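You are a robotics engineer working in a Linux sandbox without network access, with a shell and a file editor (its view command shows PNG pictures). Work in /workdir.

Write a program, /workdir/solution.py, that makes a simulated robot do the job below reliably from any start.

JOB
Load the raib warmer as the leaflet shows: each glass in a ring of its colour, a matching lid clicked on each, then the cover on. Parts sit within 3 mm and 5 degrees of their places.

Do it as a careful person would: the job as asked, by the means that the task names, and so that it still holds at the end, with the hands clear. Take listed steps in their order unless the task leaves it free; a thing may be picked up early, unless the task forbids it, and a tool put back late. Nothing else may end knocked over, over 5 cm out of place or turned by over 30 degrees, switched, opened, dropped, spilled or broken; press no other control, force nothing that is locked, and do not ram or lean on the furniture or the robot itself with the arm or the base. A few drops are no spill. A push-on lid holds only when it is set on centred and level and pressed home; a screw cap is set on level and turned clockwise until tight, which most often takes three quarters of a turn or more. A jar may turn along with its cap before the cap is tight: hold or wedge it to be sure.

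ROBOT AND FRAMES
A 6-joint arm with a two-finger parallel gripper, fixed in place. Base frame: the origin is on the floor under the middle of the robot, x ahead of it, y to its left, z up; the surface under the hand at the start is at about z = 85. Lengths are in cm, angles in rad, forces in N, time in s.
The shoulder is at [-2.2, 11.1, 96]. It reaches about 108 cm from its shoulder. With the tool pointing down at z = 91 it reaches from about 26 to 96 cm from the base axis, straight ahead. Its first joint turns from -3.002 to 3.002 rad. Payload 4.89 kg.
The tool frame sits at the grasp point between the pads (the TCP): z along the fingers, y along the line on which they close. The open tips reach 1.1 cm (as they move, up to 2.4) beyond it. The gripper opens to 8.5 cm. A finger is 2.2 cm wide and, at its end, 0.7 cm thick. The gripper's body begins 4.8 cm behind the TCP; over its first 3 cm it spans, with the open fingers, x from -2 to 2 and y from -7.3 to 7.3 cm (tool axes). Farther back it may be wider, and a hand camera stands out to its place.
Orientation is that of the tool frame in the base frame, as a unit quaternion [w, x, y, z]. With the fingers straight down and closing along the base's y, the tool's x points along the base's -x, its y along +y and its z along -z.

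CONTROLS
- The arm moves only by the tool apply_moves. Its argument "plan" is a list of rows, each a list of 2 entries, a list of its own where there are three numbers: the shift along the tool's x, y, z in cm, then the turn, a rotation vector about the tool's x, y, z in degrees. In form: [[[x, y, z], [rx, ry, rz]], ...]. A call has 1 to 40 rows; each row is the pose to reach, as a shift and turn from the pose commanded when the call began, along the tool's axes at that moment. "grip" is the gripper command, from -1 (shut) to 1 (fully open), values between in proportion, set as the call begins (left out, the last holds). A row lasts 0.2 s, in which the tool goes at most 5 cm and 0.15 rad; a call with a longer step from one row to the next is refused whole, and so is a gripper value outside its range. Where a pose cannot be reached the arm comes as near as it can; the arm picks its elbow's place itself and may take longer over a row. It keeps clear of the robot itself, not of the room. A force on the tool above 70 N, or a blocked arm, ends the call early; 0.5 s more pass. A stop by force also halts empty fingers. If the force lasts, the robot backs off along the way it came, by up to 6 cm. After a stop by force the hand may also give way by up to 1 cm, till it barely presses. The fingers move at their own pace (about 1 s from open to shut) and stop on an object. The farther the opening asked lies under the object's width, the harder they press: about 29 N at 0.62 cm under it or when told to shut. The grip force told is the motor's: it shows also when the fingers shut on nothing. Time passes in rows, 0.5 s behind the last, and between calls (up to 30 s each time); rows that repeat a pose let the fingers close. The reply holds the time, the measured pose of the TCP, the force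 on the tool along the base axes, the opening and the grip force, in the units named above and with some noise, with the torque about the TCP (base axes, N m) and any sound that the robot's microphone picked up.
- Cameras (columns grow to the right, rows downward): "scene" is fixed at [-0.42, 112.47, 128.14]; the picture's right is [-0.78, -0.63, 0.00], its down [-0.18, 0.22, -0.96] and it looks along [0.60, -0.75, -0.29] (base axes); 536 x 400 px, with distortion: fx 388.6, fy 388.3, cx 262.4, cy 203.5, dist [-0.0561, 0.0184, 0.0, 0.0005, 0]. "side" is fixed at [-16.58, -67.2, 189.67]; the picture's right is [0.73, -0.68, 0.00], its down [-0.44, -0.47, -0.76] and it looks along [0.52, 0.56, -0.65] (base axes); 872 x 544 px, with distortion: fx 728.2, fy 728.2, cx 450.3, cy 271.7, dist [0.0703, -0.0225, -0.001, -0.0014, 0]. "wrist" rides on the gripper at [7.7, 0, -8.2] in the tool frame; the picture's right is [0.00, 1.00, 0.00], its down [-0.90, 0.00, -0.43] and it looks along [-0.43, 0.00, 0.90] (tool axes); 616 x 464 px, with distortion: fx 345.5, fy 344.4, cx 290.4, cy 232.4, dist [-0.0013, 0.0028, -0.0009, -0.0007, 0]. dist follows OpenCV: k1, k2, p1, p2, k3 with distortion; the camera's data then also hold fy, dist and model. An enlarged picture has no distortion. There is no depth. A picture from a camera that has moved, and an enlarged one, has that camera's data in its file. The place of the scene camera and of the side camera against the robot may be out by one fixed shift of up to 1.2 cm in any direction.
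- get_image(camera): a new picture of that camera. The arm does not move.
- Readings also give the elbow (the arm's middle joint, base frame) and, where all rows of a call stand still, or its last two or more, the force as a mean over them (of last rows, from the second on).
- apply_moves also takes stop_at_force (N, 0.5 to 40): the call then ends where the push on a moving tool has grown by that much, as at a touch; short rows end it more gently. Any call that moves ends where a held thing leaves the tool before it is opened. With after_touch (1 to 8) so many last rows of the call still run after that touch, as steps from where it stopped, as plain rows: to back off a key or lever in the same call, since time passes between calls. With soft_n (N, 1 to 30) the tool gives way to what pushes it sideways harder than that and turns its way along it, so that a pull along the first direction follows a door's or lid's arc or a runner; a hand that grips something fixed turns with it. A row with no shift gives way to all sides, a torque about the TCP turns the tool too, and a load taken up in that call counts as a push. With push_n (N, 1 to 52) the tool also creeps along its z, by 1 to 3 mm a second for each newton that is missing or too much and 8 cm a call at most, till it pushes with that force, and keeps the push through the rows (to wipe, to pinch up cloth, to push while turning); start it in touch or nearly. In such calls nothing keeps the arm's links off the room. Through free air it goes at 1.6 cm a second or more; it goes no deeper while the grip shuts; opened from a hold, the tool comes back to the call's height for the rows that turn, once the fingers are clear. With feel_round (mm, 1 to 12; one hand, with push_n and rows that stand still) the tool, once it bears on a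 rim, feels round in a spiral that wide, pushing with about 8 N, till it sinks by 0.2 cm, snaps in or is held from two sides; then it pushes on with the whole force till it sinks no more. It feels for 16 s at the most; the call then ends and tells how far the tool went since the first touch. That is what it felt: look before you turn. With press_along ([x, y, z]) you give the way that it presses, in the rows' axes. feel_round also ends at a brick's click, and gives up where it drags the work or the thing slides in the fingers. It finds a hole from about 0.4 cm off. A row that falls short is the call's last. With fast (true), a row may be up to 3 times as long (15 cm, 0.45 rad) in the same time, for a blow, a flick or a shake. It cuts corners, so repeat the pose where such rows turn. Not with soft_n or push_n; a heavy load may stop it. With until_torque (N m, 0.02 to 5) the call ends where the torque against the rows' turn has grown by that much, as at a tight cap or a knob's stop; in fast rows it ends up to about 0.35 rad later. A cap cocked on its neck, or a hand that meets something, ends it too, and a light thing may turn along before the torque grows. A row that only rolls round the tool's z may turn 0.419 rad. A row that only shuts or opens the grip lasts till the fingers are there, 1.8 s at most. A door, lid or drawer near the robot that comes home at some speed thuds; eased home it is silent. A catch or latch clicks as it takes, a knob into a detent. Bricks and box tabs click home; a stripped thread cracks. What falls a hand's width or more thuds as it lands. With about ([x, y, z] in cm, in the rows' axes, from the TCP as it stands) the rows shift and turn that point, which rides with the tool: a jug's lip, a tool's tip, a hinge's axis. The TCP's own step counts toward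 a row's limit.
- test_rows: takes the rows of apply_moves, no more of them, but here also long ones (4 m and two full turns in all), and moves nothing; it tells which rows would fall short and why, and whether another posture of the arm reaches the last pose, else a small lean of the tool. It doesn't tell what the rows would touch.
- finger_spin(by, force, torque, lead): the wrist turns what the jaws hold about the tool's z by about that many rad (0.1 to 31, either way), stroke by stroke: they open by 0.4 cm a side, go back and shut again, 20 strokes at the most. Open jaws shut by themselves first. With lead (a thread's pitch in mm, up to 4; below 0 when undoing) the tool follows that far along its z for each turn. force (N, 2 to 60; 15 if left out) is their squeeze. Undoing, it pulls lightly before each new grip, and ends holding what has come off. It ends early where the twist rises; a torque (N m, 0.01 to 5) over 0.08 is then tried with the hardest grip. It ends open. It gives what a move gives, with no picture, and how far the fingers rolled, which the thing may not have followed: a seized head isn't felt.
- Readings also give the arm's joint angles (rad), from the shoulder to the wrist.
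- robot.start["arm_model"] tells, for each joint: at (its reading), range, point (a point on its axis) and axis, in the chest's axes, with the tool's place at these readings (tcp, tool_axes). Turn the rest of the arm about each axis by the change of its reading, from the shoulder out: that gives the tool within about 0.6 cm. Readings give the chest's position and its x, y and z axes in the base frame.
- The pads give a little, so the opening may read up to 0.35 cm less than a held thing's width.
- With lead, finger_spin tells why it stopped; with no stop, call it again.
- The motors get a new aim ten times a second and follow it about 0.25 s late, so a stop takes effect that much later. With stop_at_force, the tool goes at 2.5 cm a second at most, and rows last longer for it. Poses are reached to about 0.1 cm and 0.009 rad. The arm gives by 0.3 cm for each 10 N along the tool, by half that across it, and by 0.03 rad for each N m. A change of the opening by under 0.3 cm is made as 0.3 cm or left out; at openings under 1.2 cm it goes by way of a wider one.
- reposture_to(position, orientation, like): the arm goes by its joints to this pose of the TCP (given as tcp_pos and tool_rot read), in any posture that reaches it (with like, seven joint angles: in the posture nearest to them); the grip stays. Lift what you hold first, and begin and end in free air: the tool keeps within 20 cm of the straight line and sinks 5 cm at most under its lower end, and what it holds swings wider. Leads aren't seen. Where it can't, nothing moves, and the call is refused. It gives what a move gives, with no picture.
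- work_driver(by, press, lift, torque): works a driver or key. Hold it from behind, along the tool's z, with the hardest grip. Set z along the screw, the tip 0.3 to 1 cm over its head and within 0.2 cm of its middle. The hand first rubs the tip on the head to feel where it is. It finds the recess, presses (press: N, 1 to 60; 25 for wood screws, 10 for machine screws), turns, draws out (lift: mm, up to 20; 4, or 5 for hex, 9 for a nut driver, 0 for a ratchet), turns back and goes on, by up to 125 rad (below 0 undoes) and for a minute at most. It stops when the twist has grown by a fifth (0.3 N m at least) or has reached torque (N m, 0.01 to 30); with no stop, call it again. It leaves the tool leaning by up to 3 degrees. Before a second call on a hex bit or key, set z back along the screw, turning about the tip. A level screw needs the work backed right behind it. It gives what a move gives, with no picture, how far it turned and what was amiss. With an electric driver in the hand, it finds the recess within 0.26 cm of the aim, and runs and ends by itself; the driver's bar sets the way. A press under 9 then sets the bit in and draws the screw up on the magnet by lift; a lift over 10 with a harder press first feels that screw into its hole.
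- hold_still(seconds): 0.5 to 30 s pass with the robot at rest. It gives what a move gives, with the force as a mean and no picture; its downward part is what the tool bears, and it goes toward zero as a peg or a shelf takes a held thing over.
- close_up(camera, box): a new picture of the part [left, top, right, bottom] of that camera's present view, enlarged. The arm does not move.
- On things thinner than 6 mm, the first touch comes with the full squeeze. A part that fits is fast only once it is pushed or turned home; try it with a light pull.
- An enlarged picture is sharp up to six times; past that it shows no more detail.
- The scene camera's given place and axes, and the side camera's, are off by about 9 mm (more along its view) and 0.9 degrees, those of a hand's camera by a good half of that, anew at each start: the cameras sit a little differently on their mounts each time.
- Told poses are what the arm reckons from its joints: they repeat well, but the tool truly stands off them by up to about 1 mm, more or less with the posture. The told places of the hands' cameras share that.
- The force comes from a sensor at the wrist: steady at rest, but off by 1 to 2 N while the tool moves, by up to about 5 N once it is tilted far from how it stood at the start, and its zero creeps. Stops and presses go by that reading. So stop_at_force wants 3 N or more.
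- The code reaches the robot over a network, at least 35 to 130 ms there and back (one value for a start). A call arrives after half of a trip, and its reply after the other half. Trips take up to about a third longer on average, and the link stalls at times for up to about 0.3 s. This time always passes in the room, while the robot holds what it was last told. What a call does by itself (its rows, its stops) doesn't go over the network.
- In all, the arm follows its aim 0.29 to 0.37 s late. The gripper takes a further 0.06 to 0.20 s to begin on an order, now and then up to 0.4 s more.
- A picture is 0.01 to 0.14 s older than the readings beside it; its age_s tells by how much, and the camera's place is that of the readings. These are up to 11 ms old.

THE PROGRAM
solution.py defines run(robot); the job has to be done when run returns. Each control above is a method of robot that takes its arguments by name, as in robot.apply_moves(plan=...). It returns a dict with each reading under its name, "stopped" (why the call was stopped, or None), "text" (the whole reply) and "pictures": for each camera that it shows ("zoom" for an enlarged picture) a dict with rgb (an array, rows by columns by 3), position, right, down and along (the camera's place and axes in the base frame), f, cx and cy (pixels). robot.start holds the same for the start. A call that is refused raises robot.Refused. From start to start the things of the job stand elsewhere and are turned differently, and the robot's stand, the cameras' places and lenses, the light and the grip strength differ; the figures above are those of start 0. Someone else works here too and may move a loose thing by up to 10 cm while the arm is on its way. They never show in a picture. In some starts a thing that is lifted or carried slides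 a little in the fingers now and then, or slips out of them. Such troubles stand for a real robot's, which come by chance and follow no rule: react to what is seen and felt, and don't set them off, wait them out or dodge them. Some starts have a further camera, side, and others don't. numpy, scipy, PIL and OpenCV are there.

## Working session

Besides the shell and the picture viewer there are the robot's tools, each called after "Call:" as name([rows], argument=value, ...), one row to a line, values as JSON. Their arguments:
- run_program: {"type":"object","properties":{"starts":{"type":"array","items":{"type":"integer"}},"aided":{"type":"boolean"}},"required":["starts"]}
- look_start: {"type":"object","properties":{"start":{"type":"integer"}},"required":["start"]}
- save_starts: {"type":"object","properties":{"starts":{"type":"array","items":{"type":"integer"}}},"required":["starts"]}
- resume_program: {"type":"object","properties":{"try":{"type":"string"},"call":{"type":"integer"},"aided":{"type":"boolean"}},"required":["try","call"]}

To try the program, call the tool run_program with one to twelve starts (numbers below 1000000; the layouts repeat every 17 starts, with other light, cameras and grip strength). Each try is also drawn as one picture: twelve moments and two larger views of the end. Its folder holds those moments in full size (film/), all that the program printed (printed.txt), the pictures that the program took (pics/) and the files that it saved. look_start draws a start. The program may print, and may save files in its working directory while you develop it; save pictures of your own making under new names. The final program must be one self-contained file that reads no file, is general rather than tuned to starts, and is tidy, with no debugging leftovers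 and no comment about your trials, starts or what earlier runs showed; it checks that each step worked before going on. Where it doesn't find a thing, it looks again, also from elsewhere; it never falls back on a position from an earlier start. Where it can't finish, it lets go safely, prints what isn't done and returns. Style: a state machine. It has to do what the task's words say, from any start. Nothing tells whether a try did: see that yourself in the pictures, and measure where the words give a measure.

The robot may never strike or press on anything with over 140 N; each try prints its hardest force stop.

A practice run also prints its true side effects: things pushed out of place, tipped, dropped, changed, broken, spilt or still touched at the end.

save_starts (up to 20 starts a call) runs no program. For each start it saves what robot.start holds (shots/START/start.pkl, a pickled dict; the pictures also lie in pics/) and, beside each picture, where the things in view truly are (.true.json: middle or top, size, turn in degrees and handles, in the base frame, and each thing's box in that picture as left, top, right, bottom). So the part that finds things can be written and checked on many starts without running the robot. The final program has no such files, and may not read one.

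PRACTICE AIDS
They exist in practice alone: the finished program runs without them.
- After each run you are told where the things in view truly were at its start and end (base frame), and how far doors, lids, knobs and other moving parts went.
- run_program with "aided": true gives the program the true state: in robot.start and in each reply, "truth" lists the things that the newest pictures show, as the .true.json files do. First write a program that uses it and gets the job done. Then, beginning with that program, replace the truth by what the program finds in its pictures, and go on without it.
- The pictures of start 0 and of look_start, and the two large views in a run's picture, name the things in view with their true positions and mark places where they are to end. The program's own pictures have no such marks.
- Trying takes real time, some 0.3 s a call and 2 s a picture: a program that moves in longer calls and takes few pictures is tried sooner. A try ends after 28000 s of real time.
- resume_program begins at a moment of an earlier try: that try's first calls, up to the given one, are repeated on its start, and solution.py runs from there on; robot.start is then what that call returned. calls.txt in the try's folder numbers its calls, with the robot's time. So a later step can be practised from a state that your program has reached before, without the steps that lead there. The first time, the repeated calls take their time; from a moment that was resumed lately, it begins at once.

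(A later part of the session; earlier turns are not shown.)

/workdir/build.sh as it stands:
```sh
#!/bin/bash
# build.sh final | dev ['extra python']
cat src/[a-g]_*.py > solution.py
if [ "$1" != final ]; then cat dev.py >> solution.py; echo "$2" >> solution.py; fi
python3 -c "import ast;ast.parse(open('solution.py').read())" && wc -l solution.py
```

```bash
cd /workdir && sed -n '160,285p' runs/029_start227/dev.txt | cut -c1-230; cat endchk.py
```

```text
grip [261] 0.1s gap 5.0 lean 12 pitch 30 roll -36
   hold s1.00 change [-0.02  0.01 -0.1 ] 0.2 err [0.05 0.02 0.01] tilt 1/1
aim [267] 0.2s goal [69.25 26.54 94.91] glass err [ 0.05 -0.06  0.11] tilt 0/0
   ~ 271 [69.04 26.35 97.46] F [1.6, -1.3, 2.3] gap 5.0 ['stopped in row 11:']
set_in [269] 0.0s 
press_held [271] 0.0s 
   inspect s0.89 off [ 0.03 -0.05 -0.04] err [ 0.14  0.06 -0.08] tilt 3/0
   ~ 279 [69.33 26.6  98.53] F [0.1, 0.4, 3.6] gap 0.0 ['heard: snap', 'stopped in row 17:']
press_top [274] 0.1s 
   inspect s0.90 off [ 0.02 -0.03  0.04] err [-0.02 -0.04  0.1 ] tilt 3/0
check [281] 0.0s 
choose [283] 0.3s cover
   there True s0.74 moved [-0.03  0.01 -0.  ] err [0.05 0.05 0.15] tilt 0/0
approach [283] 0.1s cover [69.25 52.05 91.35] err [0.05 0.05 0.15] tilt 0/0
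   ~ 288 [69.22 52.07 96.66] F [0.7, 0.3, 1.0] gap 4.68 []
   there True s0.69 moved [-0.13  0.01 -0.  ] err [-0.08  0.07  0.15] tilt 0/0
grip [285] 0.1s gap 3.36 lean 0 pitch 0 roll -10
aim [291] 0.0s 
   hold s0.68 change [-0.09  0.02  0.04] 0.1 err [0.09 0.07 0.04] tilt 0/0
   ~ 295 [43.1  48.99 95.48] F [0.5, -0.2, -1.7] gap 3.36 ['stopped in row 10:']
park [291] 0.3s tilt 0 lean 0
   there True s0.97 moved [-0.04 -0.02 -0.  ] err [-0.04  0.03  0.16] tilt 0/0
approach [298] 0.1s pink lid [77.36 68.53 86.96] err [-0.04  0.03  0.16] tilt 0/0
   ~ 303 [77.16 68.44 88.88] F [0.3, -0.5, 1.5] gap 6.31 []
   there True s0.93 moved [-0.06 -0.01 -0.  ] err [-0.1   0.02  0.15] tilt 0/0
grip [300] 0.1s gap 5.0 lean 25 pitch 25 roll 6
   hold s1.00 change [-0.05  0.02 -0.  ] 0.3 err [ 0.   -0.06  0.05] tilt 0/0
aim [306] 0.1s goal [63.2  30.03 94.91] glass err [0.1  0.03 0.11] tilt 0/0
   ~ 310 [62.97 29.94 97.62] F [0.9, -0.6, 2.1] gap 5.0 ['stopped in row 10:']
set_in [308] 0.0s 
   ~ 311 [62.97 29.94 97.61] F [0.9, -1.0, 1.3] gap 6.12 ['heard: snap']
press_held [310] 0.0s 
   inspect s0.96 off [-0.02 -0.    0.1 ] err [0.06 0.02 0.06] tilt 1/0
check [313] 0.0s 
study [315] 0.3s pink lid [ 64.88 -18.14  86.79] err [ 0.18  0.06 -0.01] tilt 1/0
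   there True s1.00 moved [0.01 0.02 0.  ] err [ 0.19  0.08 -0.01] tilt 1/0
approach [324] 0.2s pink lid [ 64.89 -18.12  86.79] err [ 0.19  0.08 -0.01] tilt 1/0
   ~ 330 [ 64.85 -18.13  88.48] F [-0.1, 0.7, 1.1] gap 6.31 []
   there True s0.98 moved [ 0.   -0.04  0.  ] err [ 0.19  0.04 -0.  ] tilt 1/0
grip [327] 0.1s gap 5.04 lean 1 pitch 0 roll 60
   hold s0.98 change [-0.06  0.02 -0.09] 0.2 err [0.18 0.14 0.02] tilt 0/1
aim [333] 0.2s goal [69.44 19.71 94.91] glass err [0.14 0.11 0.11] tilt 0/0
   ~ 337 [69.38 19.78 97.69] F [-0.3, 0.3, -0.4] gap 5.04 ['stopped in row 7: ']
   ~ 338 [69.21 19.68 97.14] F [1.9, -3.8, 10.1] gap 5.0 ['the tool went since the first touch: [-0.2, -0.04, -0.07]']
set_in [335] 0.0s 
   ~ 339 [69.23 19.74 96.35] F [0.2, -2.4, 22.9] gap 4.96 ['heard: snap']
press_held [338] 0.0s 
   inspect s0.96 off [0.06 0.05 0.02] err [0.17 0.12 0.08] tilt 1/0
check [343] 0.0s 
   there True s0.87 moved [ 0.03  0.   -0.  ] err [0.19 0.09 0.16] tilt 0/0
approach [345] 0.1s pink lid [46.99 -8.01 85.76] err [0.19 0.09 0.16] tilt 0/0
   ~ 350 [47.02 -7.98 87.5 ] F [1.4, 0.3, 0.4] gap 6.31 []
   there True s0.98 moved [ 0.02  0.03 -0.  ] err [0.21 0.12 0.15] tilt 0/0
grip [347] 0.1s gap 5.04 lean 0 pitch 0 roll 60
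   ~ 355 [ 79.23  30.04 100.48] F [-0.2, 0.2, 0.7] gap 5.04 []
   hold s0.94 change [-0.05  0.03 -0.13] 4.9 err [-0.05  0.06  0.25] tilt 5/0
aim [353] 0.4s goal [75.24 29.97 94.91] glass err [0.04 0.07 0.11] tilt 0/0
   ~ 358 [75.08 29.96 97.68] F [0.5, -0.4, 1.9] gap 5.04 ['stopped in row 8: ']
   ~ 359 [74.9  29.83 97.35] F [1.7, 2.6, 8.2] gap 5.04 ['the tool went since the first touch: [-0.19, -0.12, -0.31]']
set_in [356] 0.0s 
   ~ 360 [74.94 29.86 96.46] F [-0.4, 0.9, 17.9] gap 5.0 []
press_held [359] 0.0s 
   inspect s0.98 off [ 0.04 -0.15  0.06] err [ 0.09 -0.01  0.02] tilt 3/0
   ~ 369 [75.29 29.96 98.51] F [-0.1, -0.2, 3.7] gap 0.0 ['heard: snap', 'stopped in row 17:']
press_top [364] 0.1s 
   inspect s1.00 off [ 0.02 -0.11 -0.02] err [0.07 0.03 0.04] tilt 3/0
check [371] 0.0s 
study [373] 0.3s green lid [68.97 72.42 86.8 ] err [0.07 0.12 0.  ] tilt 1/0
   there True s1.00 moved [-0.02 -0.06  0.  ] err [0.05 0.06 0.01] tilt 1/0
approach [381] 0.1s green lid [68.95 72.36 86.81] err [0.05 0.06 0.01] tilt 1/0
   ~ 386 [68.98 72.26 88.7 ] F [0.7, -0.4, 0.6] gap 6.31 []
   there True s0.90 moved [-0.03 -0.04  0.  ] err [0.02 0.02 0.01] tilt 1/0
grip [383] 0.1s gap 5.0 lean 20 pitch 20 roll -41
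   hold s0.95 change [-0.07  0.02 -0.15] 0.6 err [ 0.07 -0.16  0.14] tilt 1/1
aim [389] 0.2s goal [69.34 33.34 94.91] glass err [ 0.14 -0.06  0.11] tilt 0/0
   ~ 393 [69.33 33.26 97.48] F [-0.4, 0.1, 1.7] gap 5.0 ['stopped in row 10:']
set_in [391] 0.0s 
press_held [393] 0.0s 
   inspect s0.96 off [ 0.12 -0.12  0.1 ] err [ 0.08 -0.02  0.06] tilt 1/0
   ~ 401 [69.47 33.41 98.52] F [-0.1, -0.7, 3.2] gap 0.0 ['heard: snap', 'stopped in row 17:']
press_top [396] 0.1s 
   inspect s0.93 off [ 0.14 -0.13  0.02] err [ 0.11 -0.04  0.08] tilt 1/0
check [403] 0.0s 
study [405] 0.3s green lid [57.84  9.06 86.8 ] err [ 0.14  0.06 -0.  ] tilt 0/0
   there True s0.98 moved [-0.03 -0.    0.  ] err [ 0.11  0.06 -0.  ] tilt 0/0
approach [413] 0.1s green lid [57.81  9.06 86.8 ] err [ 0.11  0.06 -0.  ] tilt 0/0
   ~ 418 [57.86  9.06 88.42] F [0.3, 0.0, 0.8] gap 6.29 []
   there True s1.00 moved [-0.03 -0.02  0.  ] err [0.08 0.04 0.  ] tilt 0/0
grip [415] 0.1s gap 5.0 lean 0 pitch 0 roll -95
   hold s0.98 change [-0.01  0.02 -0.11] 1.4 err [ 0.11 -0.02  0.03] tilt 1/0
aim [421] 0.1s goal [63.42 23.01 94.91] glass err [0.12 0.01 0.11] tilt 0/0
   ~ 425 [63.4  22.99 97.23] F [0.1, 0.7, 1.7] gap 5.0 ['stopped in row 11:']
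set_in [423] 0.0s 
   ~ 426 [63.36 23.04 97.06] F [0.0, 0.3, 1.9] gap 5.0 ['heard: snap', 'stopped in row 11:']
press_held [425] 0.0s 
   inspect s0.95 off [ 0.13 -0.09  0.04] err [0.14 0.01 0.1 ] tilt 2/0
check [430] 0.0s 
   there True s0.97 moved [-0.06 -0.08 -0.  ] err [ 0.12 -0.04  0.16] tilt 0/0
approach [432] 0.1s green lid [60.12 -8.54 86.96] err [ 0.12 -0.04  0.16] tilt 0/0
   ~ 437 [60.07 -8.57 88.61] F [0.0, 0.0, 0.9] gap 6.31 []
   there True s1.00 moved [ 0.02 -0.04 -0.  ] err [ 0.14 -0.08  0.15] tilt 0/0
grip [434] 0.1s gap 5.04 lean 0 pitch 0 roll -113
   ~ 442 [ 78.75  25.05 100.43] F [-0.2, -0.7, 1.5] gap 5.04 []
   hold s0.96 change [-0.11  0.02  0.04] 0.0 err [-0.02  0.02  0.03] tilt 0/0
aim [440] 0.4s goal [75.26 23.09 94.91] glass err [0.06 0.09 0.11] tilt 0/0
   ~ 445 [75.2  23.01 97.37] F [0.9, -0.6, 1.6] gap 5.04 ['stopped in row 11:']
set_in [443] 0.0s 
   ~ 446 [75.24 23.03 96.78] F [-1.1, -0.7, 17.6] gap 5.04 []
press_held [445] 0.0s 
   inspect s0.95 off [ 0.02 -0.09  0.08] err [0.09 0.03 0.04] tilt 2/0
   ~ 455 [75.29 23.09 98.54] F [-0.4, -0.3, 3.6] gap 0.0 ['heard: snap', 'stopped in row 17:']
press_top [450] 0.1s 
   inspect s0.97 off [ 0.05 -0.05 -0.02] err [0.13 0.07 0.04] tilt 2/0
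check [457] 0.0s 
   there True s0.83 moved [ 0.05 -0.01 -0.01] err [0.06 0.09 0.15] tilt 0/0
approach [459] 0.1s cover [43.16 48.99 90.15] err [0.06 0.09 0.15] tilt 0/0
   ~ 464 [43.18 48.99 95.48] F [0.2, 0.4, 0.5] gap 4.72 []
   there True s0.64 moved [-0.03  0.04 -0.01] err [0.03 0.13 0.14] tilt 0/0
grip [461] 0.1s gap 3.36 lean 0 pitch 0 roll 10
   hold s0.77 change [-0.05  0.02  0.08] 0.2 err [ 0.14  0.06 -0.01] tilt 0/0
   warmer True s0.87 moved [ 0.03 -0.01  0.  ] err [0.12 0.08 0.11] tilt 0/0
aim [467] 0.3s goal [69.32 26.58 89.51]
   ~ 471 [69.38 26.63 99.92] F [0.6, 1.0, -0.9] gap 3.36 ['stopped in row 13:']
set_in [469] 0.0s 
   inspect s0.57 off [ 0.07  0.01 -0.05] err [ 0.09 -0.    0.11] tilt 0/0
check [474] 0.1s 
"""end errors from the last truth list of a logged run"""
import pickle,sys,glob,numpy as np
for d in sorted(sum((glob.glob('runs/%s*'%a) for a in sys.argv[1:]),[])):
    try: L=pickle.load(open(d+'/log.pkl','rb'))
    except Exception: continue
    T=L[-1]['truth']; W=[t for t in T if t['name']=='raib warmer']
    if not W or len(T)<16: print(d,'incomplete',len(T)); continue
    W=W[0]; c=np.array(W['centre'][:2]); y=np.radians(W['yaw'])+np.pi
    R={'white':[c],'green':[c+6.95*np.array([np.cos(y+k*2*np.pi/3),np.sin(y+k*2*np.pi/3)]) for k in range(3)],'pink':[c+6.95*np.array([np.cos(y+np.pi/3+k*2*np.pi/3),np.sin(y+np.pi/3+k*2*np.pi/3)]) for k in range(3)]}
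    e={'glass':[],'lid':[],'cover':[]}; z=[]; tl=[]
    for t in T:
        n=t['name'].split()
        if n[-1]=='warmer': continue
        p=np.array(t['centre'][:2]); k=n[-1]
        e[k].append(min(np.linalg.norm(p-q) for q in R.get(n[0],[c]))); z.append(t['centre'][2]-{'glass':92.5,'lid':95.5,'cover':94.4}[k]); tl.append(t['tilt'])
    print(d[5:],{k:round(max(v),2) for k,v in e.items()},'dz',round(max(np.abs(z)),2),'tilt',max(tl))
```

```bash
cd /workdir && rm -rf src_bak8 && cp -r src src_bak8 && ./build.sh final && awk 'length>120' solution.py | wc -l && grep -n 'truth\|open(\|pickle' solution.py; python3 -m pyflakes solution.py 2>&1 | head
```

```text
1721 solution.py
0
python3.13: No module named pyflakes
```

Call:
run_program(starts=[230,231,232,233,234,235,236,237,238,239,240,241])

```text
start 230: the program ran to its end; ended at 652 s after 336 calls; force stops 0; side effects: none; picture: runs/030_start230/film.png
truly, at the start (base frame, cm): raib warmer middle [57.6, 27.7, 88.5], turned -2.0 degrees; white raib glass middle [64.2, 9.0, 89.3], turned -90.0 degrees; pink raib glass middle [71.1, 9.4, 89.3], turned 114.0 degrees; green raib glass middle [75.0, -0.1, 89.3], turned -93.0 degrees; pink raib glass middle [64.2, 1.0, 89.3], turned -90.0 degrees; green raib glass middle [64.2, -7.0, 89.3], turned -90.0 degrees; pink raib glass middle [74.0, -11.6, 89.3], turned -141.0 degrees; green raib glass middle [66.6, -13.8, 89.3], turned -110.0 degrees; warmer cover middle [64.2, 52.0, 91.2], turned -90.0 degrees; white lid middle [61.6, 68.2, 86.8], turned 8.0 degrees; pink lid middle [72.4, 68.5, 86.8], turned -90.0 degrees; green lid middle [68.7, 80.6, 85.6], turned -84.0 degrees; pink lid middle [51.9, -15.7, 86.8], turned -21.0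 degrees; green lid middle [55.0, 2.8, 86.8], turned -102.0 degrees; pink lid middle [59.7, -15.0, 86.8], turned -90.0 degrees; green lid middle [40.8, -1.3, 85.6], turned 165.0 degrees
truly, at the end (base frame, cm): raib warmer middle [57.6, 27.7, 88.5], turned -2.0 degrees; white raib glass middle [57.5, 27.8, 92.5], turned -76.0 degrees; pink raib glass middle [64.4, 27.5, 92.5], turned 114.0 degrees; green raib glass middle [61.2, 33.5, 92.5], turned 144.0 degrees; pink raib glass middle [54.4, 33.9, 92.5], turned -91.0 degrees; green raib glass middle [60.8, 21.5, 92.5], turned -91.0 degrees; pink raib glass middle [53.9, 21.8, 92.5], turned -147.0 degrees; green raib glass middle [50.7, 27.9, 92.5], turned -70.0 degrees; warmer cover middle [57.5, 27.8, 94.4], turned -90.0 degrees; white lid middle [57.5, 27.8, 95.5], turned 3.0 degrees; pink lid middle [54.4, 33.9, 95.5], turned -92.0 degrees; green lid middle [50.7, 27.9, 95.5], turned -103.0 degrees; pink lid middle [64.4, 27.5, 95.5], turned -22.0 degrees; green lid middle [61.2, 33.5, 95.5], turned -114.0 degrees; pink lid middle [53.9, 21.8, 95.5], turned -93.0 degrees; green lid middle [60.8, 21.5, 95.5], turned 175.0 degrees

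start 231: the program ran to its end; ended at 735 s after 394 calls; force stops 0; side effects: none; picture: runs/030_start231/film.png
truly, at the start (base frame, cm): raib warmer middle [69.2, 21.5, 88.5], turned -90.0 degrees; white raib glass middle [70.5, 5.4, 89.3], turned -34.0 degrees; pink raib glass middle [77.4, 4.0, 89.3], turned -90.0 degrees; green raib glass middle [77.4, -4.0, 89.3], turned -90.0 degrees; pink raib glass middle [69.2, -4.0, 89.3], turned -90.0 degrees; green raib glass middle [69.2, -12.0, 89.3], turned -90.0 degrees; pink raib glass middle [77.4, -12.0, 89.3], turned -90.0 degrees; green raib glass middle [87.5, -19.7, 87.3], turned -93.0 degrees; warmer cover middle [69.2, 47.0, 91.2], turned -90.0 degrees; white lid middle [61.1, 70.4, 86.3], turned -164.0 degrees; pink lid middle [72.7, 74.6, 85.6], turned -116.0 degrees; green lid middle [74.8, 62.5, 86.8], turned 74.0 degrees; pink lid middle [56.7, -12.3, 86.7], turned 40.0 degrees; green lid middle [59.9, 3.9, 86.8], turned -99.0 degrees; pink lid middle [70.5, -19.0, 86.8], turned 153.0 degrees; green lid middle [55.2, -20.8, 86.3], turned 166.0 degrees
truly, at the end (base frame, cm): raib warmer middle [69.2, 21.5, 88.5], turned -90.0 degrees; white raib glass middle [69.2, 21.4, 92.5], turned -33.0 degrees; pink raib glass middle [75.2, 24.9, 92.5], turned -90.0 degrees; green raib glass middle [63.2, 18.0, 92.5], turned -59.0 degrees; pink raib glass middle [63.3, 24.9, 92.5], turned -90.0 degrees; green raib glass middle [69.2, 28.5, 92.5], turned -61.0 degrees; pink raib glass middle [69.2, 14.7, 92.5], turned -59.0 degrees; green raib glass middle [75.2, 18.1, 92.5], turned 159.0 degrees; warmer cover middle [69.2, 21.6, 94.4], turned -89.0 degrees; white lid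 middle [69.2, 21.4, 95.5], turned 176.0 degrees; pink lid middle [63.3, 24.9, 95.6], turned -176.0 degrees; green lid middle [69.2, 28.5, 95.5], turned -78.0 degrees; pink lid middle [75.2, 24.9, 95.5], turned 17.0 degrees; green lid middle [63.2, 18.0, 95.5], turned -159.0 degrees; pink lid middle [69.2, 14.7, 95.5], turned 169.0 degrees; green lid middle [75.2, 18.1, 95.5], turned 167.0 degrees

start 232: the program ran to its end; ended at 720 s after 384 calls; force stops 0; side effects: none; picture: runs/030_start232/film.png
truly, at the start (base frame, cm): raib warmer middle [69.2, 26.5, 88.5], turned -90.0 degrees; white raib glass middle [70.1, -11.2, 89.3], turned -47.0 degrees; pink raib glass middle [77.4, 9.0, 89.3], turned -90.0 degrees; green raib glass middle [67.1, 9.6, 89.3], turned -9.0 degrees; pink raib glass middle [69.2, 1.0, 89.3], turned -90.0 degrees; green raib glass middle [63.2, -12.4, 89.3], turned 3.0 degrees; pink raib glass middle [78.6, -12.5, 89.3], turned 46.0 degrees; green raib glass middle [71.5, -18.5, 89.3], turned -88.0 degrees; warmer cover middle [69.2, 52.0, 91.2], turned -90.0 degrees; white lid middle [65.3, 67.9, 86.8], turned 136.0 degrees; pink lid middle [62.8, 80.7, 85.6], turned -164.0 degrees; green lid middle [75.4, 74.5, 86.5], turned 98.0 degrees; pink lid middle [60.4, -1.5, 86.8], turned -156.0 degrees; green lid middle [56.4, 7.7, 86.6], turned -58.0 degrees; pink lid middle [57.5, -19.8, 86.5], turned 21.0 degrees; green lid middle [49.5, -3.6, 85.6], turned 27.0 degrees
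truly, at the end (base frame, cm): raib warmer middle [69.2, 26.5, 88.5], turned -90.0 degrees; white raib glass middle [69.3, 26.4, 92.5], turned -47.0 degrees; pink raib glass middle [69.2, 19.5, 92.5], turned -60.0 degrees; green raib glass middle [63.3, 23.0, 92.5], turned -31.0 degrees; pink raib glass middle [63.3, 30.0, 92.5], turned -90.0 degrees; green raib glass middle [75.3, 23.0, 92.5], turned 3.0 degrees; pink raib glass middle [75.2, 29.9, 92.5], turned 45.0 degrees; green raib glass middle [69.4, 33.4, 92.5], turned -58.0 degrees; warmer cover middle [69.2, 26.5, 94.4], turned -90.0 degrees; white lid middle [69.3, 26.4, 95.5], turned 136.0 degrees; pink lid middle [63.3, 30.0, 95.5], turned 160.0 degrees; green lid middle [63.3, 23.0, 95.5], turned -31.0 degrees; pink lid middle [69.2, 19.5, 95.5], turned -152.0 degrees; green lid middle [75.3, 23.0, 95.5], turned -85.0 degrees; pink lid middle [75.2, 29.9, 95.5], turned 148.0 degrees; green lid middle [69.4, 33.4, 95.5], turned -73.0 degrees

start 233: the program ran to its end; ended at 704 s after 379 calls; force stops 0; side effects: none; picture: runs/030_start233/film.png
truly, at the start (base frame, cm): raib warmer middle [64.2, 16.5, 88.5], turned -90.0 degrees; white raib glass middle [64.2, -1.0, 89.3], turned -90.0 degrees; pink raib glass middle [72.1, 0.1, 89.3], turned -2.0 degrees; green raib glass middle [75.0, -7.9, 89.3], turned -166.0 degrees; pink raib glass middle [65.8, -9.9, 89.3], turned -70.0 degrees; green raib glass middle [64.2, -17.0, 89.3], turned -90.0 degrees; pink raib glass middle [82.2, -19.4, 87.3], turned -94.0 degrees; green raib glass middle [71.1, -27.9, 89.3], turned 1.0 degrees; warmer cover middle [64.2, 42.0, 91.2], turned -90.0 degrees; white lid middle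 [56.8, 69.3, 85.6], turned 32.0 degrees; pink lid middle [65.8, 69.7, 85.6], turned -156.0 degrees; green lid middle [60.8, 57.3, 86.8], turned -16.0 degrees; pink lid middle [56.0, -9.0, 86.8], turned -90.0 degrees; green lid middle [54.9, -0.3, 86.8], turned 80.0 degrees; pink lid middle [56.6, -28.2, 86.8], turned 175.0 degrees; green lid middle [46.1, -16.6, 85.6], turned -125.0 degrees
truly, at the end (base frame, cm): raib warmer middle [64.2, 16.5, 88.5], turned -90.0 degrees; white raib glass middle [64.3, 16.6, 92.5], turned -77.0 degrees; pink raib glass middle [64.3, 9.7, 92.5], turned 26.0 degrees; green raib glass middle [70.1, 13.1, 92.5], turned -166.0 degrees; pink raib glass middle [58.3, 20.0, 92.5], turned -70.0 degrees; green raib glass middle [58.3, 13.2, 92.5], turned -89.0 degrees; pink raib glass middle [70.2, 19.9, 92.5], turned 141.0 degrees; green raib glass middle [64.1, 23.5, 92.5], turned 11.0 degrees; warmer cover middle [64.1, 16.7, 94.4], turned -90.0 degrees; white lid middle [64.3, 16.6, 95.5], turned 33.0 degrees; pink lid middle [58.3, 20.0, 95.5], turned 148.0 degrees; green lid middle [64.1, 23.5, 95.5], turned -66.0 degrees; pink lid middle [64.3, 9.7, 95.5], turned -75.0 degrees; green lid middle [58.3, 13.2, 95.5], turned 80.0 degrees; pink lid middle [70.2, 19.9, 95.5], turned -116.0 degrees; green lid middle [70.1, 13.1, 95.5], turned 176.0 degrees

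start 234: the program ran to its end; ended at 756 s after 391 calls; force stops 0; side effects: none; picture: runs/030_start234/film.png
truly, at the start (base frame, cm): raib warmer middle [77.2, 25.4, 88.5], turned 1.0 degrees; white raib glass middle [74.2, 9.0, 89.3], turned -90.0 degrees; pink raib glass middle [82.4, 9.0, 89.3], turned -90.0 degrees; green raib glass middle [83.4, 2.3, 89.3], turned 110.0 degrees; pink raib glass middle [74.2, 1.0, 89.3], turned -90.0 degrees; green raib glass middle [74.2, -7.0, 89.3], turned -90.0 degrees; pink raib glass middle [85.9, -8.7, 89.3], turned 48.0 degrees; green raib glass middle [83.7, -17.7, 89.3], turned 104.0 degrees; warmer cover middle [74.2, 52.0, 91.2], turned -90.0 degrees; white lid middle [66.4, 79.9, 85.6], turned -61.0 degrees; pink lid middle [82.4, 68.5, 86.8], turned -90.0 degrees; green lid middle [74.2, 68.5, 86.8], turned -90.0 degrees; pink lid middle [61.7, 1.5, 86.7], turned 112.0 degrees; green lid middle [66.0, 9.0, 86.8], turned -90.0 degrees; pink lid middle [72.2, -15.5, 86.8], turned 128.0 degrees; green lid middle [62.4, -7.1, 86.8], turned 54.0 degrees
truly, at the end (base frame, cm): raib warmer middle [77.2, 25.5, 88.5], turned 1.0 degrees; white raib glass middle [77.3, 25.4, 92.5], turned -75.0 degrees; pink raib glass middle [84.2, 25.6, 92.5], turned -58.0 degrees; green raib glass middle [80.7, 19.6, 92.5], turned 110.0 degrees; pink raib glass middle [73.8, 31.4, 92.5], turned -90.0 degrees; green raib glass middle [80.7, 31.4, 92.5], turned -75.0 degrees; pink raib glass middle [73.9, 19.5, 92.5], turned 49.0 degrees; green raib glass middle [70.3, 25.5, 92.5], turned 105.0 degrees; warmer cover middle [77.1, 25.5, 94.4], turned -90.0 degrees; white lid middle [77.3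, 25.4, 95.5], turned -67.0 degrees; pink lid middle [73.8, 31.4, 95.5], turned -125.0 degrees; green lid middle [80.7, 31.4, 95.5], turned -43.0 degrees; pink lid middle [84.2, 25.6, 95.5], turned 123.0 degrees; green lid middle [70.3, 25.5, 95.5], turned -78.0 degrees; pink lid middle [73.9, 19.5, 95.5], turned 142.0 degrees; green lid middle [80.7, 19.6, 95.5], turned -27.0 degrees

start 235: the program ran to its end; ended at 839 s after 449 calls; force stops 0; side effects: none; picture: runs/030_start235/film.png
truly, at the start (base frame, cm): raib warmer middle [74.2, 11.5, 88.5], turned -90.0 degrees; white raib glass middle [74.2, -6.0, 89.3], turned -90.0 degrees; pink raib glass middle [85.9, -6.3, 89.3], turned -49.0 degrees; green raib glass middle [82.4, -14.0, 89.3], turned -90.0 degrees; pink raib glass middle [56.6, -33.3, 87.3], turned 90.0 degrees; green raib glass middle [78.1, -24.4, 89.3], turned 176.0 degrees; pink raib glass middle [91.7, -26.0, 87.3], turned -94.0 degrees; green raib glass middle [74.9, -14.0, 89.3], turned -131.0 degrees; warmer cover middle [74.2, 37.0, 91.2], turned -90.0 degrees; white lid middle [66.0, 53.5, 86.8], turned -90.0 degrees; pink lid middle [72.5, 68.2, 85.6], turned 3.0 degrees; green lid middle [81.1, 53.2, 86.8], turned -156.0 degrees; pink lid middle [56.9, -13.5, 85.6], turned 84.0 degrees; green lid middle [67.3, -7.1, 86.8], turned 11.0 degrees; pink lid middle [71.2, -32.4, 86.8], turned 106.0 degrees; green lid middle [62.6, -26.1, 86.8], turned 78.0 degrees
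truly, at the end (base frame, cm): raib warmer middle [74.2, 11.5, 88.5], turned -90.0 degrees; white raib glass middle [74.3, 11.5, 92.5], turned -90.0 degrees; pink raib glass middle [68.2, 14.9, 92.5], turned -50.0 degrees; green raib glass middle [74.3, 18.4, 92.5], turned -180.0 degrees; pink raib glass middle [80.3, 14.9, 92.5], turned -22.0 degrees; green raib glass middle [80.3, 8.0, 92.5], turned -125.0 degrees; pink raib glass middle [74.3, 4.6, 92.5], turned 4.0 degrees; green raib glass middle [68.3, 7.9, 92.5], turned -131.0 degrees; warmer cover middle [74.3, 11.5, 94.4], turned -89.0 degrees; white lid middle [74.3, 11.5, 95.5], turned -93.0 degrees; pink lid middle [68.2, 14.9, 95.5], turned -41.0 degrees; green lid middle [68.3, 7.9, 95.5], turned 168.0 degrees; pink lid middle [74.3, 4.6, 95.5], turned 78.0 degrees; green lid middle [80.3, 8.0, 95.5], turned 110.0 degrees; pink lid middle [80.3, 14.9, 95.5], turned 173.0 degrees; green lid middle [74.3, 18.4, 95.5], turned 48.0 degrees
pink glass: the arm was stopped (stopped in row 2: the held thing left the tool; the commanded pose is now the measured one)

start 236: the program ran to its end; ended at 626 s after 325 calls; force stops 0; side effects: none; picture: runs/030_start236/film.png
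truly, at the start (base frame, cm): raib warmer middle [69.2, 1.5, 88.5], turned -90.0 degrees; white raib glass middle [78.3, -43.8, 89.3], turned -109.0 degrees; pink raib glass middle [72.2, -18.1, 89.3], turned 163.0 degrees; green raib glass middle [80.1, -25.6, 89.3], turned 81.0 degrees; pink raib glass middle [62.2, -35.6, 89.3], turned -169.0 degrees; green raib glass middle [69.2, -32.0, 89.3], turned -90.0 degrees; pink raib glass middle [80.4, -33.2, 89.3], turned -123.0 degrees; green raib glass middle [63.6, -42.5, 89.3], turned 3.0 degrees; warmer cover middle [69.2, 27.0, 91.2], turned -90.0 degrees; white lid middle [66.6, 54.9, 85.6], turned 86.0 degrees; pink lid middle [76.3, 46.0, 86.8], turned -164.0 degrees; green lid middle [64.0, 42.7, 86.8], turned -67.0 degrees; pink lid middle [60.3, -26.7, 86.8], turned 132.0 degrees; green lid middle [61.0, -16.0, 86.8], turned -90.0 degrees; pink lid middle [71.0, -42.1, 86.8], turned -91.0 degrees; green lid middle [49.6, -27.0, 85.6], turned -96.0 degrees
truly, at the end (base frame, cm): raib warmer middle [69.2, 1.5, 88.5], turned -90.0 degrees; white raib glass middle [69.2, 1.6, 92.5], turned -109.0 degrees; pink raib glass middle [69.2, -5.3, 92.5], turned 133.0 degrees; green raib glass middle [69.1, 8.5, 92.5], turned -10.0 degrees; pink raib glass middle [75.3, 5.0, 92.5], turned -140.0 degrees; green raib glass middle [75.0, -1.9, 92.5], turned -30.0 degrees; pink raib glass middle [63.2, 5.0, 92.5], turned -124.0 degrees; green raib glass middle [63.1, -1.9, 92.5], turned 22.0 degrees; warmer cover middle [69.1, 1.2, 94.4], turned -88.0 degrees; white lid middle [69.2, 1.6, 95.5], turned 86.0 degrees; pink lid middle [63.2, 5.0, 95.5], turned -180.0 degrees; green lid middle [69.1, 8.5, 95.5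], turned 63.0 degrees; pink lid middle [69.2, -5.3, 95.5], turned 147.0 degrees; green lid middle [63.1, -1.9, 95.5], turned -90.0 degrees; pink lid middle [75.3, 5.0, 95.5], turned -31.0 degrees; green lid middle [75.0, -1.9, 95.5], turned 143.0 degrees

start 237: the program ran to its end; ended at 683 s after 352 calls; force stops 0; side effects: none; picture: runs/030_start237/film.png
truly, at the start (base frame, cm): raib warmer middle [59.2, 16.5, 88.5], turned -90.0 degrees; white raib glass middle [61.3, 0.1, 89.3], turned 1.0 degrees; pink raib glass middle [69.8, -0.1, 89.3], turned 39.0 degrees; green raib glass middle [67.4, -9.0, 89.3], turned -90.0 degrees; pink raib glass middle [58.2, -6.9, 89.3], turned 143.0 degrees; green raib glass middle [59.2, -17.0, 89.3], turned -90.0 degrees; pink raib glass middle [66.1, -17.5, 89.3], turned 153.0 degrees; green raib glass middle [69.8, -25.1, 89.3], turned 125.0 degrees; warmer cover middle [59.2, 42.0, 91.2], turned -90.0 degrees; white lid middle [50.9, 63.3, 86.8], turned -131.0 degrees; pink lid middle [67.4, 58.5, 86.8], turned -90.0 degrees; green lid middle [66.5, 69.9, 85.6], turned -117.0 degrees; pink lid middle [43.0, -11.7, 85.6], turned -63.0 degrees; green lid middle [47.5, -3.9, 86.8], turned 95.0 degrees; pink lid middle [54.7, -25.0, 86.8], turned -90.0 degrees; green lid middle [47.5, -22.0, 86.8], turned -179.0 degrees
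truly, at the end (base frame, cm): raib warmer middle [59.2, 16.5, 88.5], turned -90.0 degrees; white raib glass middle [59.2, 16.6, 92.5], turned 12.0 degrees; pink raib glass middle [59.3, 9.6, 92.5], turned 69.0 degrees; green raib glass middle [59.2, 23.4, 92.5], turned 179.0 degrees; pink raib glass middle [53.3, 19.9, 92.5], turned 143.0 degrees; green raib glass middle [65.3, 13.1, 92.5], turned -94.0 degrees; pink raib glass middle [65.1, 20.0, 92.5], turned 159.0 degrees; green raib glass middle [53.3, 13.0, 92.5], turned 155.0 degrees; warmer cover middle [59.2, 16.5, 94.4], turned -90.0 degrees; white lid middle [59.2, 16.6, 95.5], turned -132.0 degrees; pink lid middle [53.3, 19.9, 95.5], turned -91.0 degrees; green lid middle [65.3, 13.1, 95.5], turned -142.0 degrees; pink lid middle [59.3, 9.6, 95.5], turned -47.0 degrees; green lid middle [59.2, 23.4, 95.5], turned 44.0 degrees; pink lid middle [65.1, 20.0, 95.5], turned -83.0 degrees; green lid middle [53.3, 13.0, 95.5], turned 163.0 degrees

start 238: the program ran to its end; ended at 656 s after 323 calls; force stops 0; side effects: none; picture: runs/030_start238/film.png
truly, at the start (base frame, cm): raib warmer middle [69.2, 11.5, 88.5], turned -90.0 degrees; white raib glass middle [71.0, -9.5, 89.3], turned -169.0 degrees; pink raib glass middle [63.0, -14.6, 89.3], turned -16.0 degrees; green raib glass middle [79.7, -14.1, 89.3], turned -126.0 degrees; pink raib glass middle [62.2, -23.1, 89.3], turned 14.0 degrees; green raib glass middle [70.6, -18.2, 89.3], turned 62.0 degrees; pink raib glass middle [77.9, -5.7, 89.3], turned -96.0 degrees; green raib glass middle [72.1, -30.7, 89.3], turned 83.0 degrees; warmer cover middle [66.4, 37.5, 91.2], turned -180.0 degrees; white lid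 middle [62.5, 66.6, 85.6], turned -119.0 degrees; pink lid middle [71.0, 65.6, 85.6], turned -109.0 degrees; green lid middle [69.2, 53.5, 86.8], turned -90.0 degrees; pink lid middle [47.8, -14.0, 85.6], turned -175.0 degrees; green lid middle [59.7, -5.0, 86.8], turned -72.0 degrees; pink lid middle [64.7, -30.0, 86.8], turned -90.0 degrees; green lid middle [51.1, -28.9, 85.6], turned 59.0 degrees
truly, at the end (base frame, cm): raib warmer middle [69.2, 11.5, 88.5], turned -90.0 degrees; white raib glass middle [69.1, 11.6, 92.5], turned -163.0 degrees; pink raib glass middle [75.1, 15.0, 92.5], turned 13.0 degrees; green raib glass middle [75.1, 8.1, 92.5], turned -125.0 degrees; pink raib glass middle [69.2, 4.7, 92.5], turned -17.0 degrees; green raib glass middle [63.1, 8.2, 92.5], turned 79.0 degrees; pink raib glass middle [63.2, 14.9, 92.5], turned -88.0 degrees; green raib glass middle [69.1, 18.5, 92.5], turned 112.0 degrees; warmer cover middle [69.1, 11.6, 94.4], turned -180.0 degrees; white lid middle [69.1, 11.6, 95.5], turned -120.0 degrees; pink lid middle [63.2, 14.9, 95.5], turned -163.0 degrees; green lid middle [69.1, 18.5, 95.5], turned -49.0 degrees; pink lid middle [75.1, 15.0, 95.5], turned 152.0 degrees; green lid middle [75.1, 8.1, 95.5], turned 29.0 degrees; pink lid middle [69.2, 4.7, 95.5], turned -83.0 degrees; green lid middle [63.1, 8.2, 95.5], turned -151.0 degrees

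start 239: the program ran to its end; ended at 690 s after 343 calls; force stops 0; side effects: none; picture: runs/030_start239/film.png
truly, at the start (base frame, cm): raib warmer middle [68.1, -8.9, 88.5], turned -90.0 degrees; white raib glass middle [70.1, -24.7, 89.3], turned -178.0 degrees; pink raib glass middle [77.9, -26.5, 89.3], turned 150.0 degrees; green raib glass middle [76.2, -34.5, 89.3], turned -90.0 degrees; pink raib glass middle [69.3, -35.7, 89.3], turned -155.0 degrees; green raib glass middle [70.0, -45.0, 89.3], turned 1.0 degrees; pink raib glass middle [76.1, -42.5, 89.3], turned -90.0 degrees; green raib glass middle [77.4, -49.9, 89.3], turned -62.0 degrees; warmer cover middle [68.2, 16.6, 91.2], turned -90.0 degrees; white lid middle [73.2, 45.9, 85.6], turned -12.0 degrees; pink lid middle [74.2, 38.4, 86.7], turned 161.0 degrees; green lid middle [65.5, 32.4, 86.8], turned -94.0 degrees; pink lid middle [56.6, -35.4, 86.8], turned 107.0 degrees; green lid middle [61.5, -27.9, 86.8], turned 86.0 degrees; pink lid middle [67.8, -52.7, 86.8], turned -50.0 degrees; green lid middle [49.5, -46.7, 85.6], turned 79.0 degrees
truly, at the end (base frame, cm): raib warmer middle [68.0, -8.9, 88.5], turned -90.0 degrees; white raib glass middle [67.9, -8.9, 92.5], turned -161.0 degrees; pink raib glass middle [67.9, -15.8, 92.5], turned 124.0 degrees; green raib glass middle [68.0, -2.1, 92.5], turned 180.0 degrees; pink raib glass middle [62.1, -5.5, 92.5], turned -153.0 degrees; green raib glass middle [74.0, -12.4, 92.5], turned 1.0 degrees; pink raib glass middle [74.0, -5.5, 92.5], turned -91.0 degrees; green raib glass middle [62.0, -12.3, 92.5], turned -12.0 degrees; warmer cover middle [67.9, -9.0, 94.4], turned -91.0 degrees;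 white lid middle [67.9, -8.9, 95.5], turned -12.0 degrees; pink lid middle [74.0, -5.5, 95.5], turned 63.0 degrees; green lid middle [62.0, -12.3, 95.5], turned 45.0 degrees; pink lid middle [62.1, -5.5, 95.5], turned 82.0 degrees; green lid middle [68.0, -2.1, 95.5], turned 66.0 degrees; pink lid middle [67.9, -15.8, 95.5], turned -50.0 degrees; green lid middle [74.0, -12.4, 95.5], turned -162.0 degrees

start 240: the program ran to its end; ended at 848 s after 417 calls; force stops 0; side effects: none; picture: runs/030_start240/film.png
truly, at the start (base frame, cm): raib warmer middle [73.5, 15.9, 88.5], turned 3.0 degrees; white raib glass middle [69.2, -1.0, 89.3], turned -90.0 degrees; pink raib glass middle [77.4, -2.2, 89.3], turned -135.0 degrees; green raib glass middle [77.4, -9.0, 89.3], turned -90.0 degrees; pink raib glass middle [69.2, -9.0, 89.3], turned -90.0 degrees; green raib glass middle [69.5, -15.5, 89.3], turned -175.0 degrees; pink raib glass middle [77.4, -17.0, 89.3], turned -90.0 degrees; green raib glass middle [87.4, -24.8, 87.3], turned -92.0 degrees; warmer cover middle [69.2, 42.0, 91.2], turned -90.0 degrees; white lid middle [61.0, 58.5, 86.8], turned -90.0 degrees; pink lid middle [77.4, 58.5, 86.8], turned -90.0 degrees; green lid middle [68.3, 64.0, 86.7], turned -58.0 degrees; pink lid middle [58.1, -24.9, 86.8], turned 126.0 degrees; green lid middle [61.0, -1.0, 86.8], turned -90.0 degrees; pink lid middle [67.1, -25.8, 86.8], turned 147.0 degrees; green lid middle [58.6, -11.6, 86.8], turned -45.0 degrees
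truly, at the end (base frame, cm): raib warmer middle [73.6, 15.9, 88.5], turned 3.0 degrees; white raib glass middle [73.6, 15.8, 92.5], turned -91.0 degrees; pink raib glass middle [80.4, 16.4, 92.5], turned -105.0 degrees; green raib glass middle [76.7, 22.0, 92.5], turned -70.0 degrees; pink raib glass middle [69.7, 21.7, 92.5], turned -77.0 degrees; green raib glass middle [66.8, 15.5, 92.5], turned -164.0 degrees; pink raib glass middle [70.4, 9.8, 92.5], turned -85.0 degrees; green raib glass middle [77.5, 10.2, 92.5], turned 159.0 degrees; warmer cover middle [73.7, 15.9, 94.4], turned -90.0 degrees; white lid middle [73.6, 15.8, 95.5], turned -90.0 degrees; pink lid middle [69.7, 21.7, 95.5], turned 95.0 degrees; green lid middle [77.5, 10.2, 95.5], turned -166.0 degrees; pink lid middle [80.4, 16.4, 95.5], turned 113.0 degrees; green lid middle [76.7, 22.0, 95.5], turned -97.0 degrees; pink lid middle [70.4, 9.8, 95.5], turned -162.0 degrees; green lid middle [66.8, 15.5, 95.5], turned -50.0 degrees
pink lid: it bears on the rim

start 241: the program ran to its end; ended at 677 s after 353 calls; force stops 0; side effects: none; picture: runs/030_start241/film.png
truly, at the start (base frame, cm): raib warmer middle [79.2, 16.5, 88.5], turned -90.0 degrees; white raib glass middle [79.2, -1.0, 89.3], turned -90.0 degrees; pink raib glass middle [87.4, -1.0, 89.3], turned -90.0 degrees; green raib glass middle [87.4, -9.0, 89.3], turned -90.0 degrees; pink raib glass middle [79.8, -8.1, 89.3], turned 92.0 degrees; green raib glass middle [79.2, -15.0, 89.3], turned 176.0 degrees; pink raib glass middle [87.4, -17.0, 89.3], turned -90.0 degrees; green raib glass middle [86.6, -23.7, 89.3], turned 4.0 degrees; warmer cover middle [79.2, 42.0, 91.2], turned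 -90.0 degrees; white lid middle [76.5, 57.8, 86.8], turned -5.0 degrees; pink lid middle [87.4, 58.5, 86.8], turned -90.0 degrees; green lid middle [76.0, 68.4, 85.6], turned 5.0 degrees; pink lid middle [71.0, -9.0, 86.8], turned -90.0 degrees; green lid middle [71.0, -1.0, 86.8], turned -90.0 degrees; pink lid middle [73.6, -21.8, 86.8], turned 12.0 degrees; green lid middle [63.9, -17.7, 85.6], turned 58.0 degrees
truly, at the end (base frame, cm): raib warmer middle [79.2, 16.5, 88.5], turned -90.0 degrees; white raib glass middle [79.3, 16.4, 92.5], turned -90.0 degrees; pink raib glass middle [79.1, 9.6, 92.5], turned -50.0 degrees; green raib glass middle [85.2, 13.0, 92.5], turned -65.0 degrees; pink raib glass middle [73.2, 19.9, 92.5], turned 92.0 degrees; green raib glass middle [73.3, 13.0, 92.5], turned -177.0 degrees; pink raib glass middle [85.1, 20.0, 92.5], turned -90.0 degrees; green raib glass middle [79.1, 23.5, 92.5], turned 34.0 degrees; warmer cover middle [79.0, 16.5, 94.4], turned -90.0 degrees; white lid middle [79.3, 16.4, 95.5], turned -2.0 degrees; pink lid middle [73.2, 19.9, 95.5], turned -99.0 degrees; green lid middle [85.2, 13.0, 95.5], turned -102.0 degrees; pink lid middle [85.1, 20.0, 95.5], turned -84.0 degrees; green lid middle [79.1, 23.5, 95.5], turned -29.0 degrees; pink lid middle [79.1, 9.6, 95.5], turned 27.0 degrees; green lid middle [73.3, 13.0, 95.5], turned -64.0 degrees
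```

```bash
cd /workdir && ls runs/030_start236 && tail -22 runs/030_start236/calls.txt | cut -c1-260; cat runs/030_start236/printed.txt; ls runs/030_start236/pics | tail -8
```

```text
calls.txt
film
film.png
pics
printed.txt
solution.py
304 576.9 s apply_moves
305 578.8 s apply_moves
306 578.9 s get_image
307 582.4 s apply_moves
308 582.5 s get_image
309 584.1 s apply_moves
310 585.3 s apply_moves
311 589.2 s apply_moves
312 589.3 s get_image
313 590.7 s apply_moves
314 591.8 s apply_moves
315 595.0 s apply_moves
316 595.1 s get_image
317 596.5 s apply_moves
318 601.2 s apply_moves
319 618.6 s apply_moves
320 620.3 s apply_moves
321 621.5 s apply_moves
322 623.0 s apply_moves
323 625.2 s apply_moves
324 625.2 s get_image
325 626.4 s apply_moves
351_wrist.json
351_wrist.png
355_wrist.json
355_wrist.png
360_wrist.json
360_wrist.png
369_wrist.json
369_wrist.png
```

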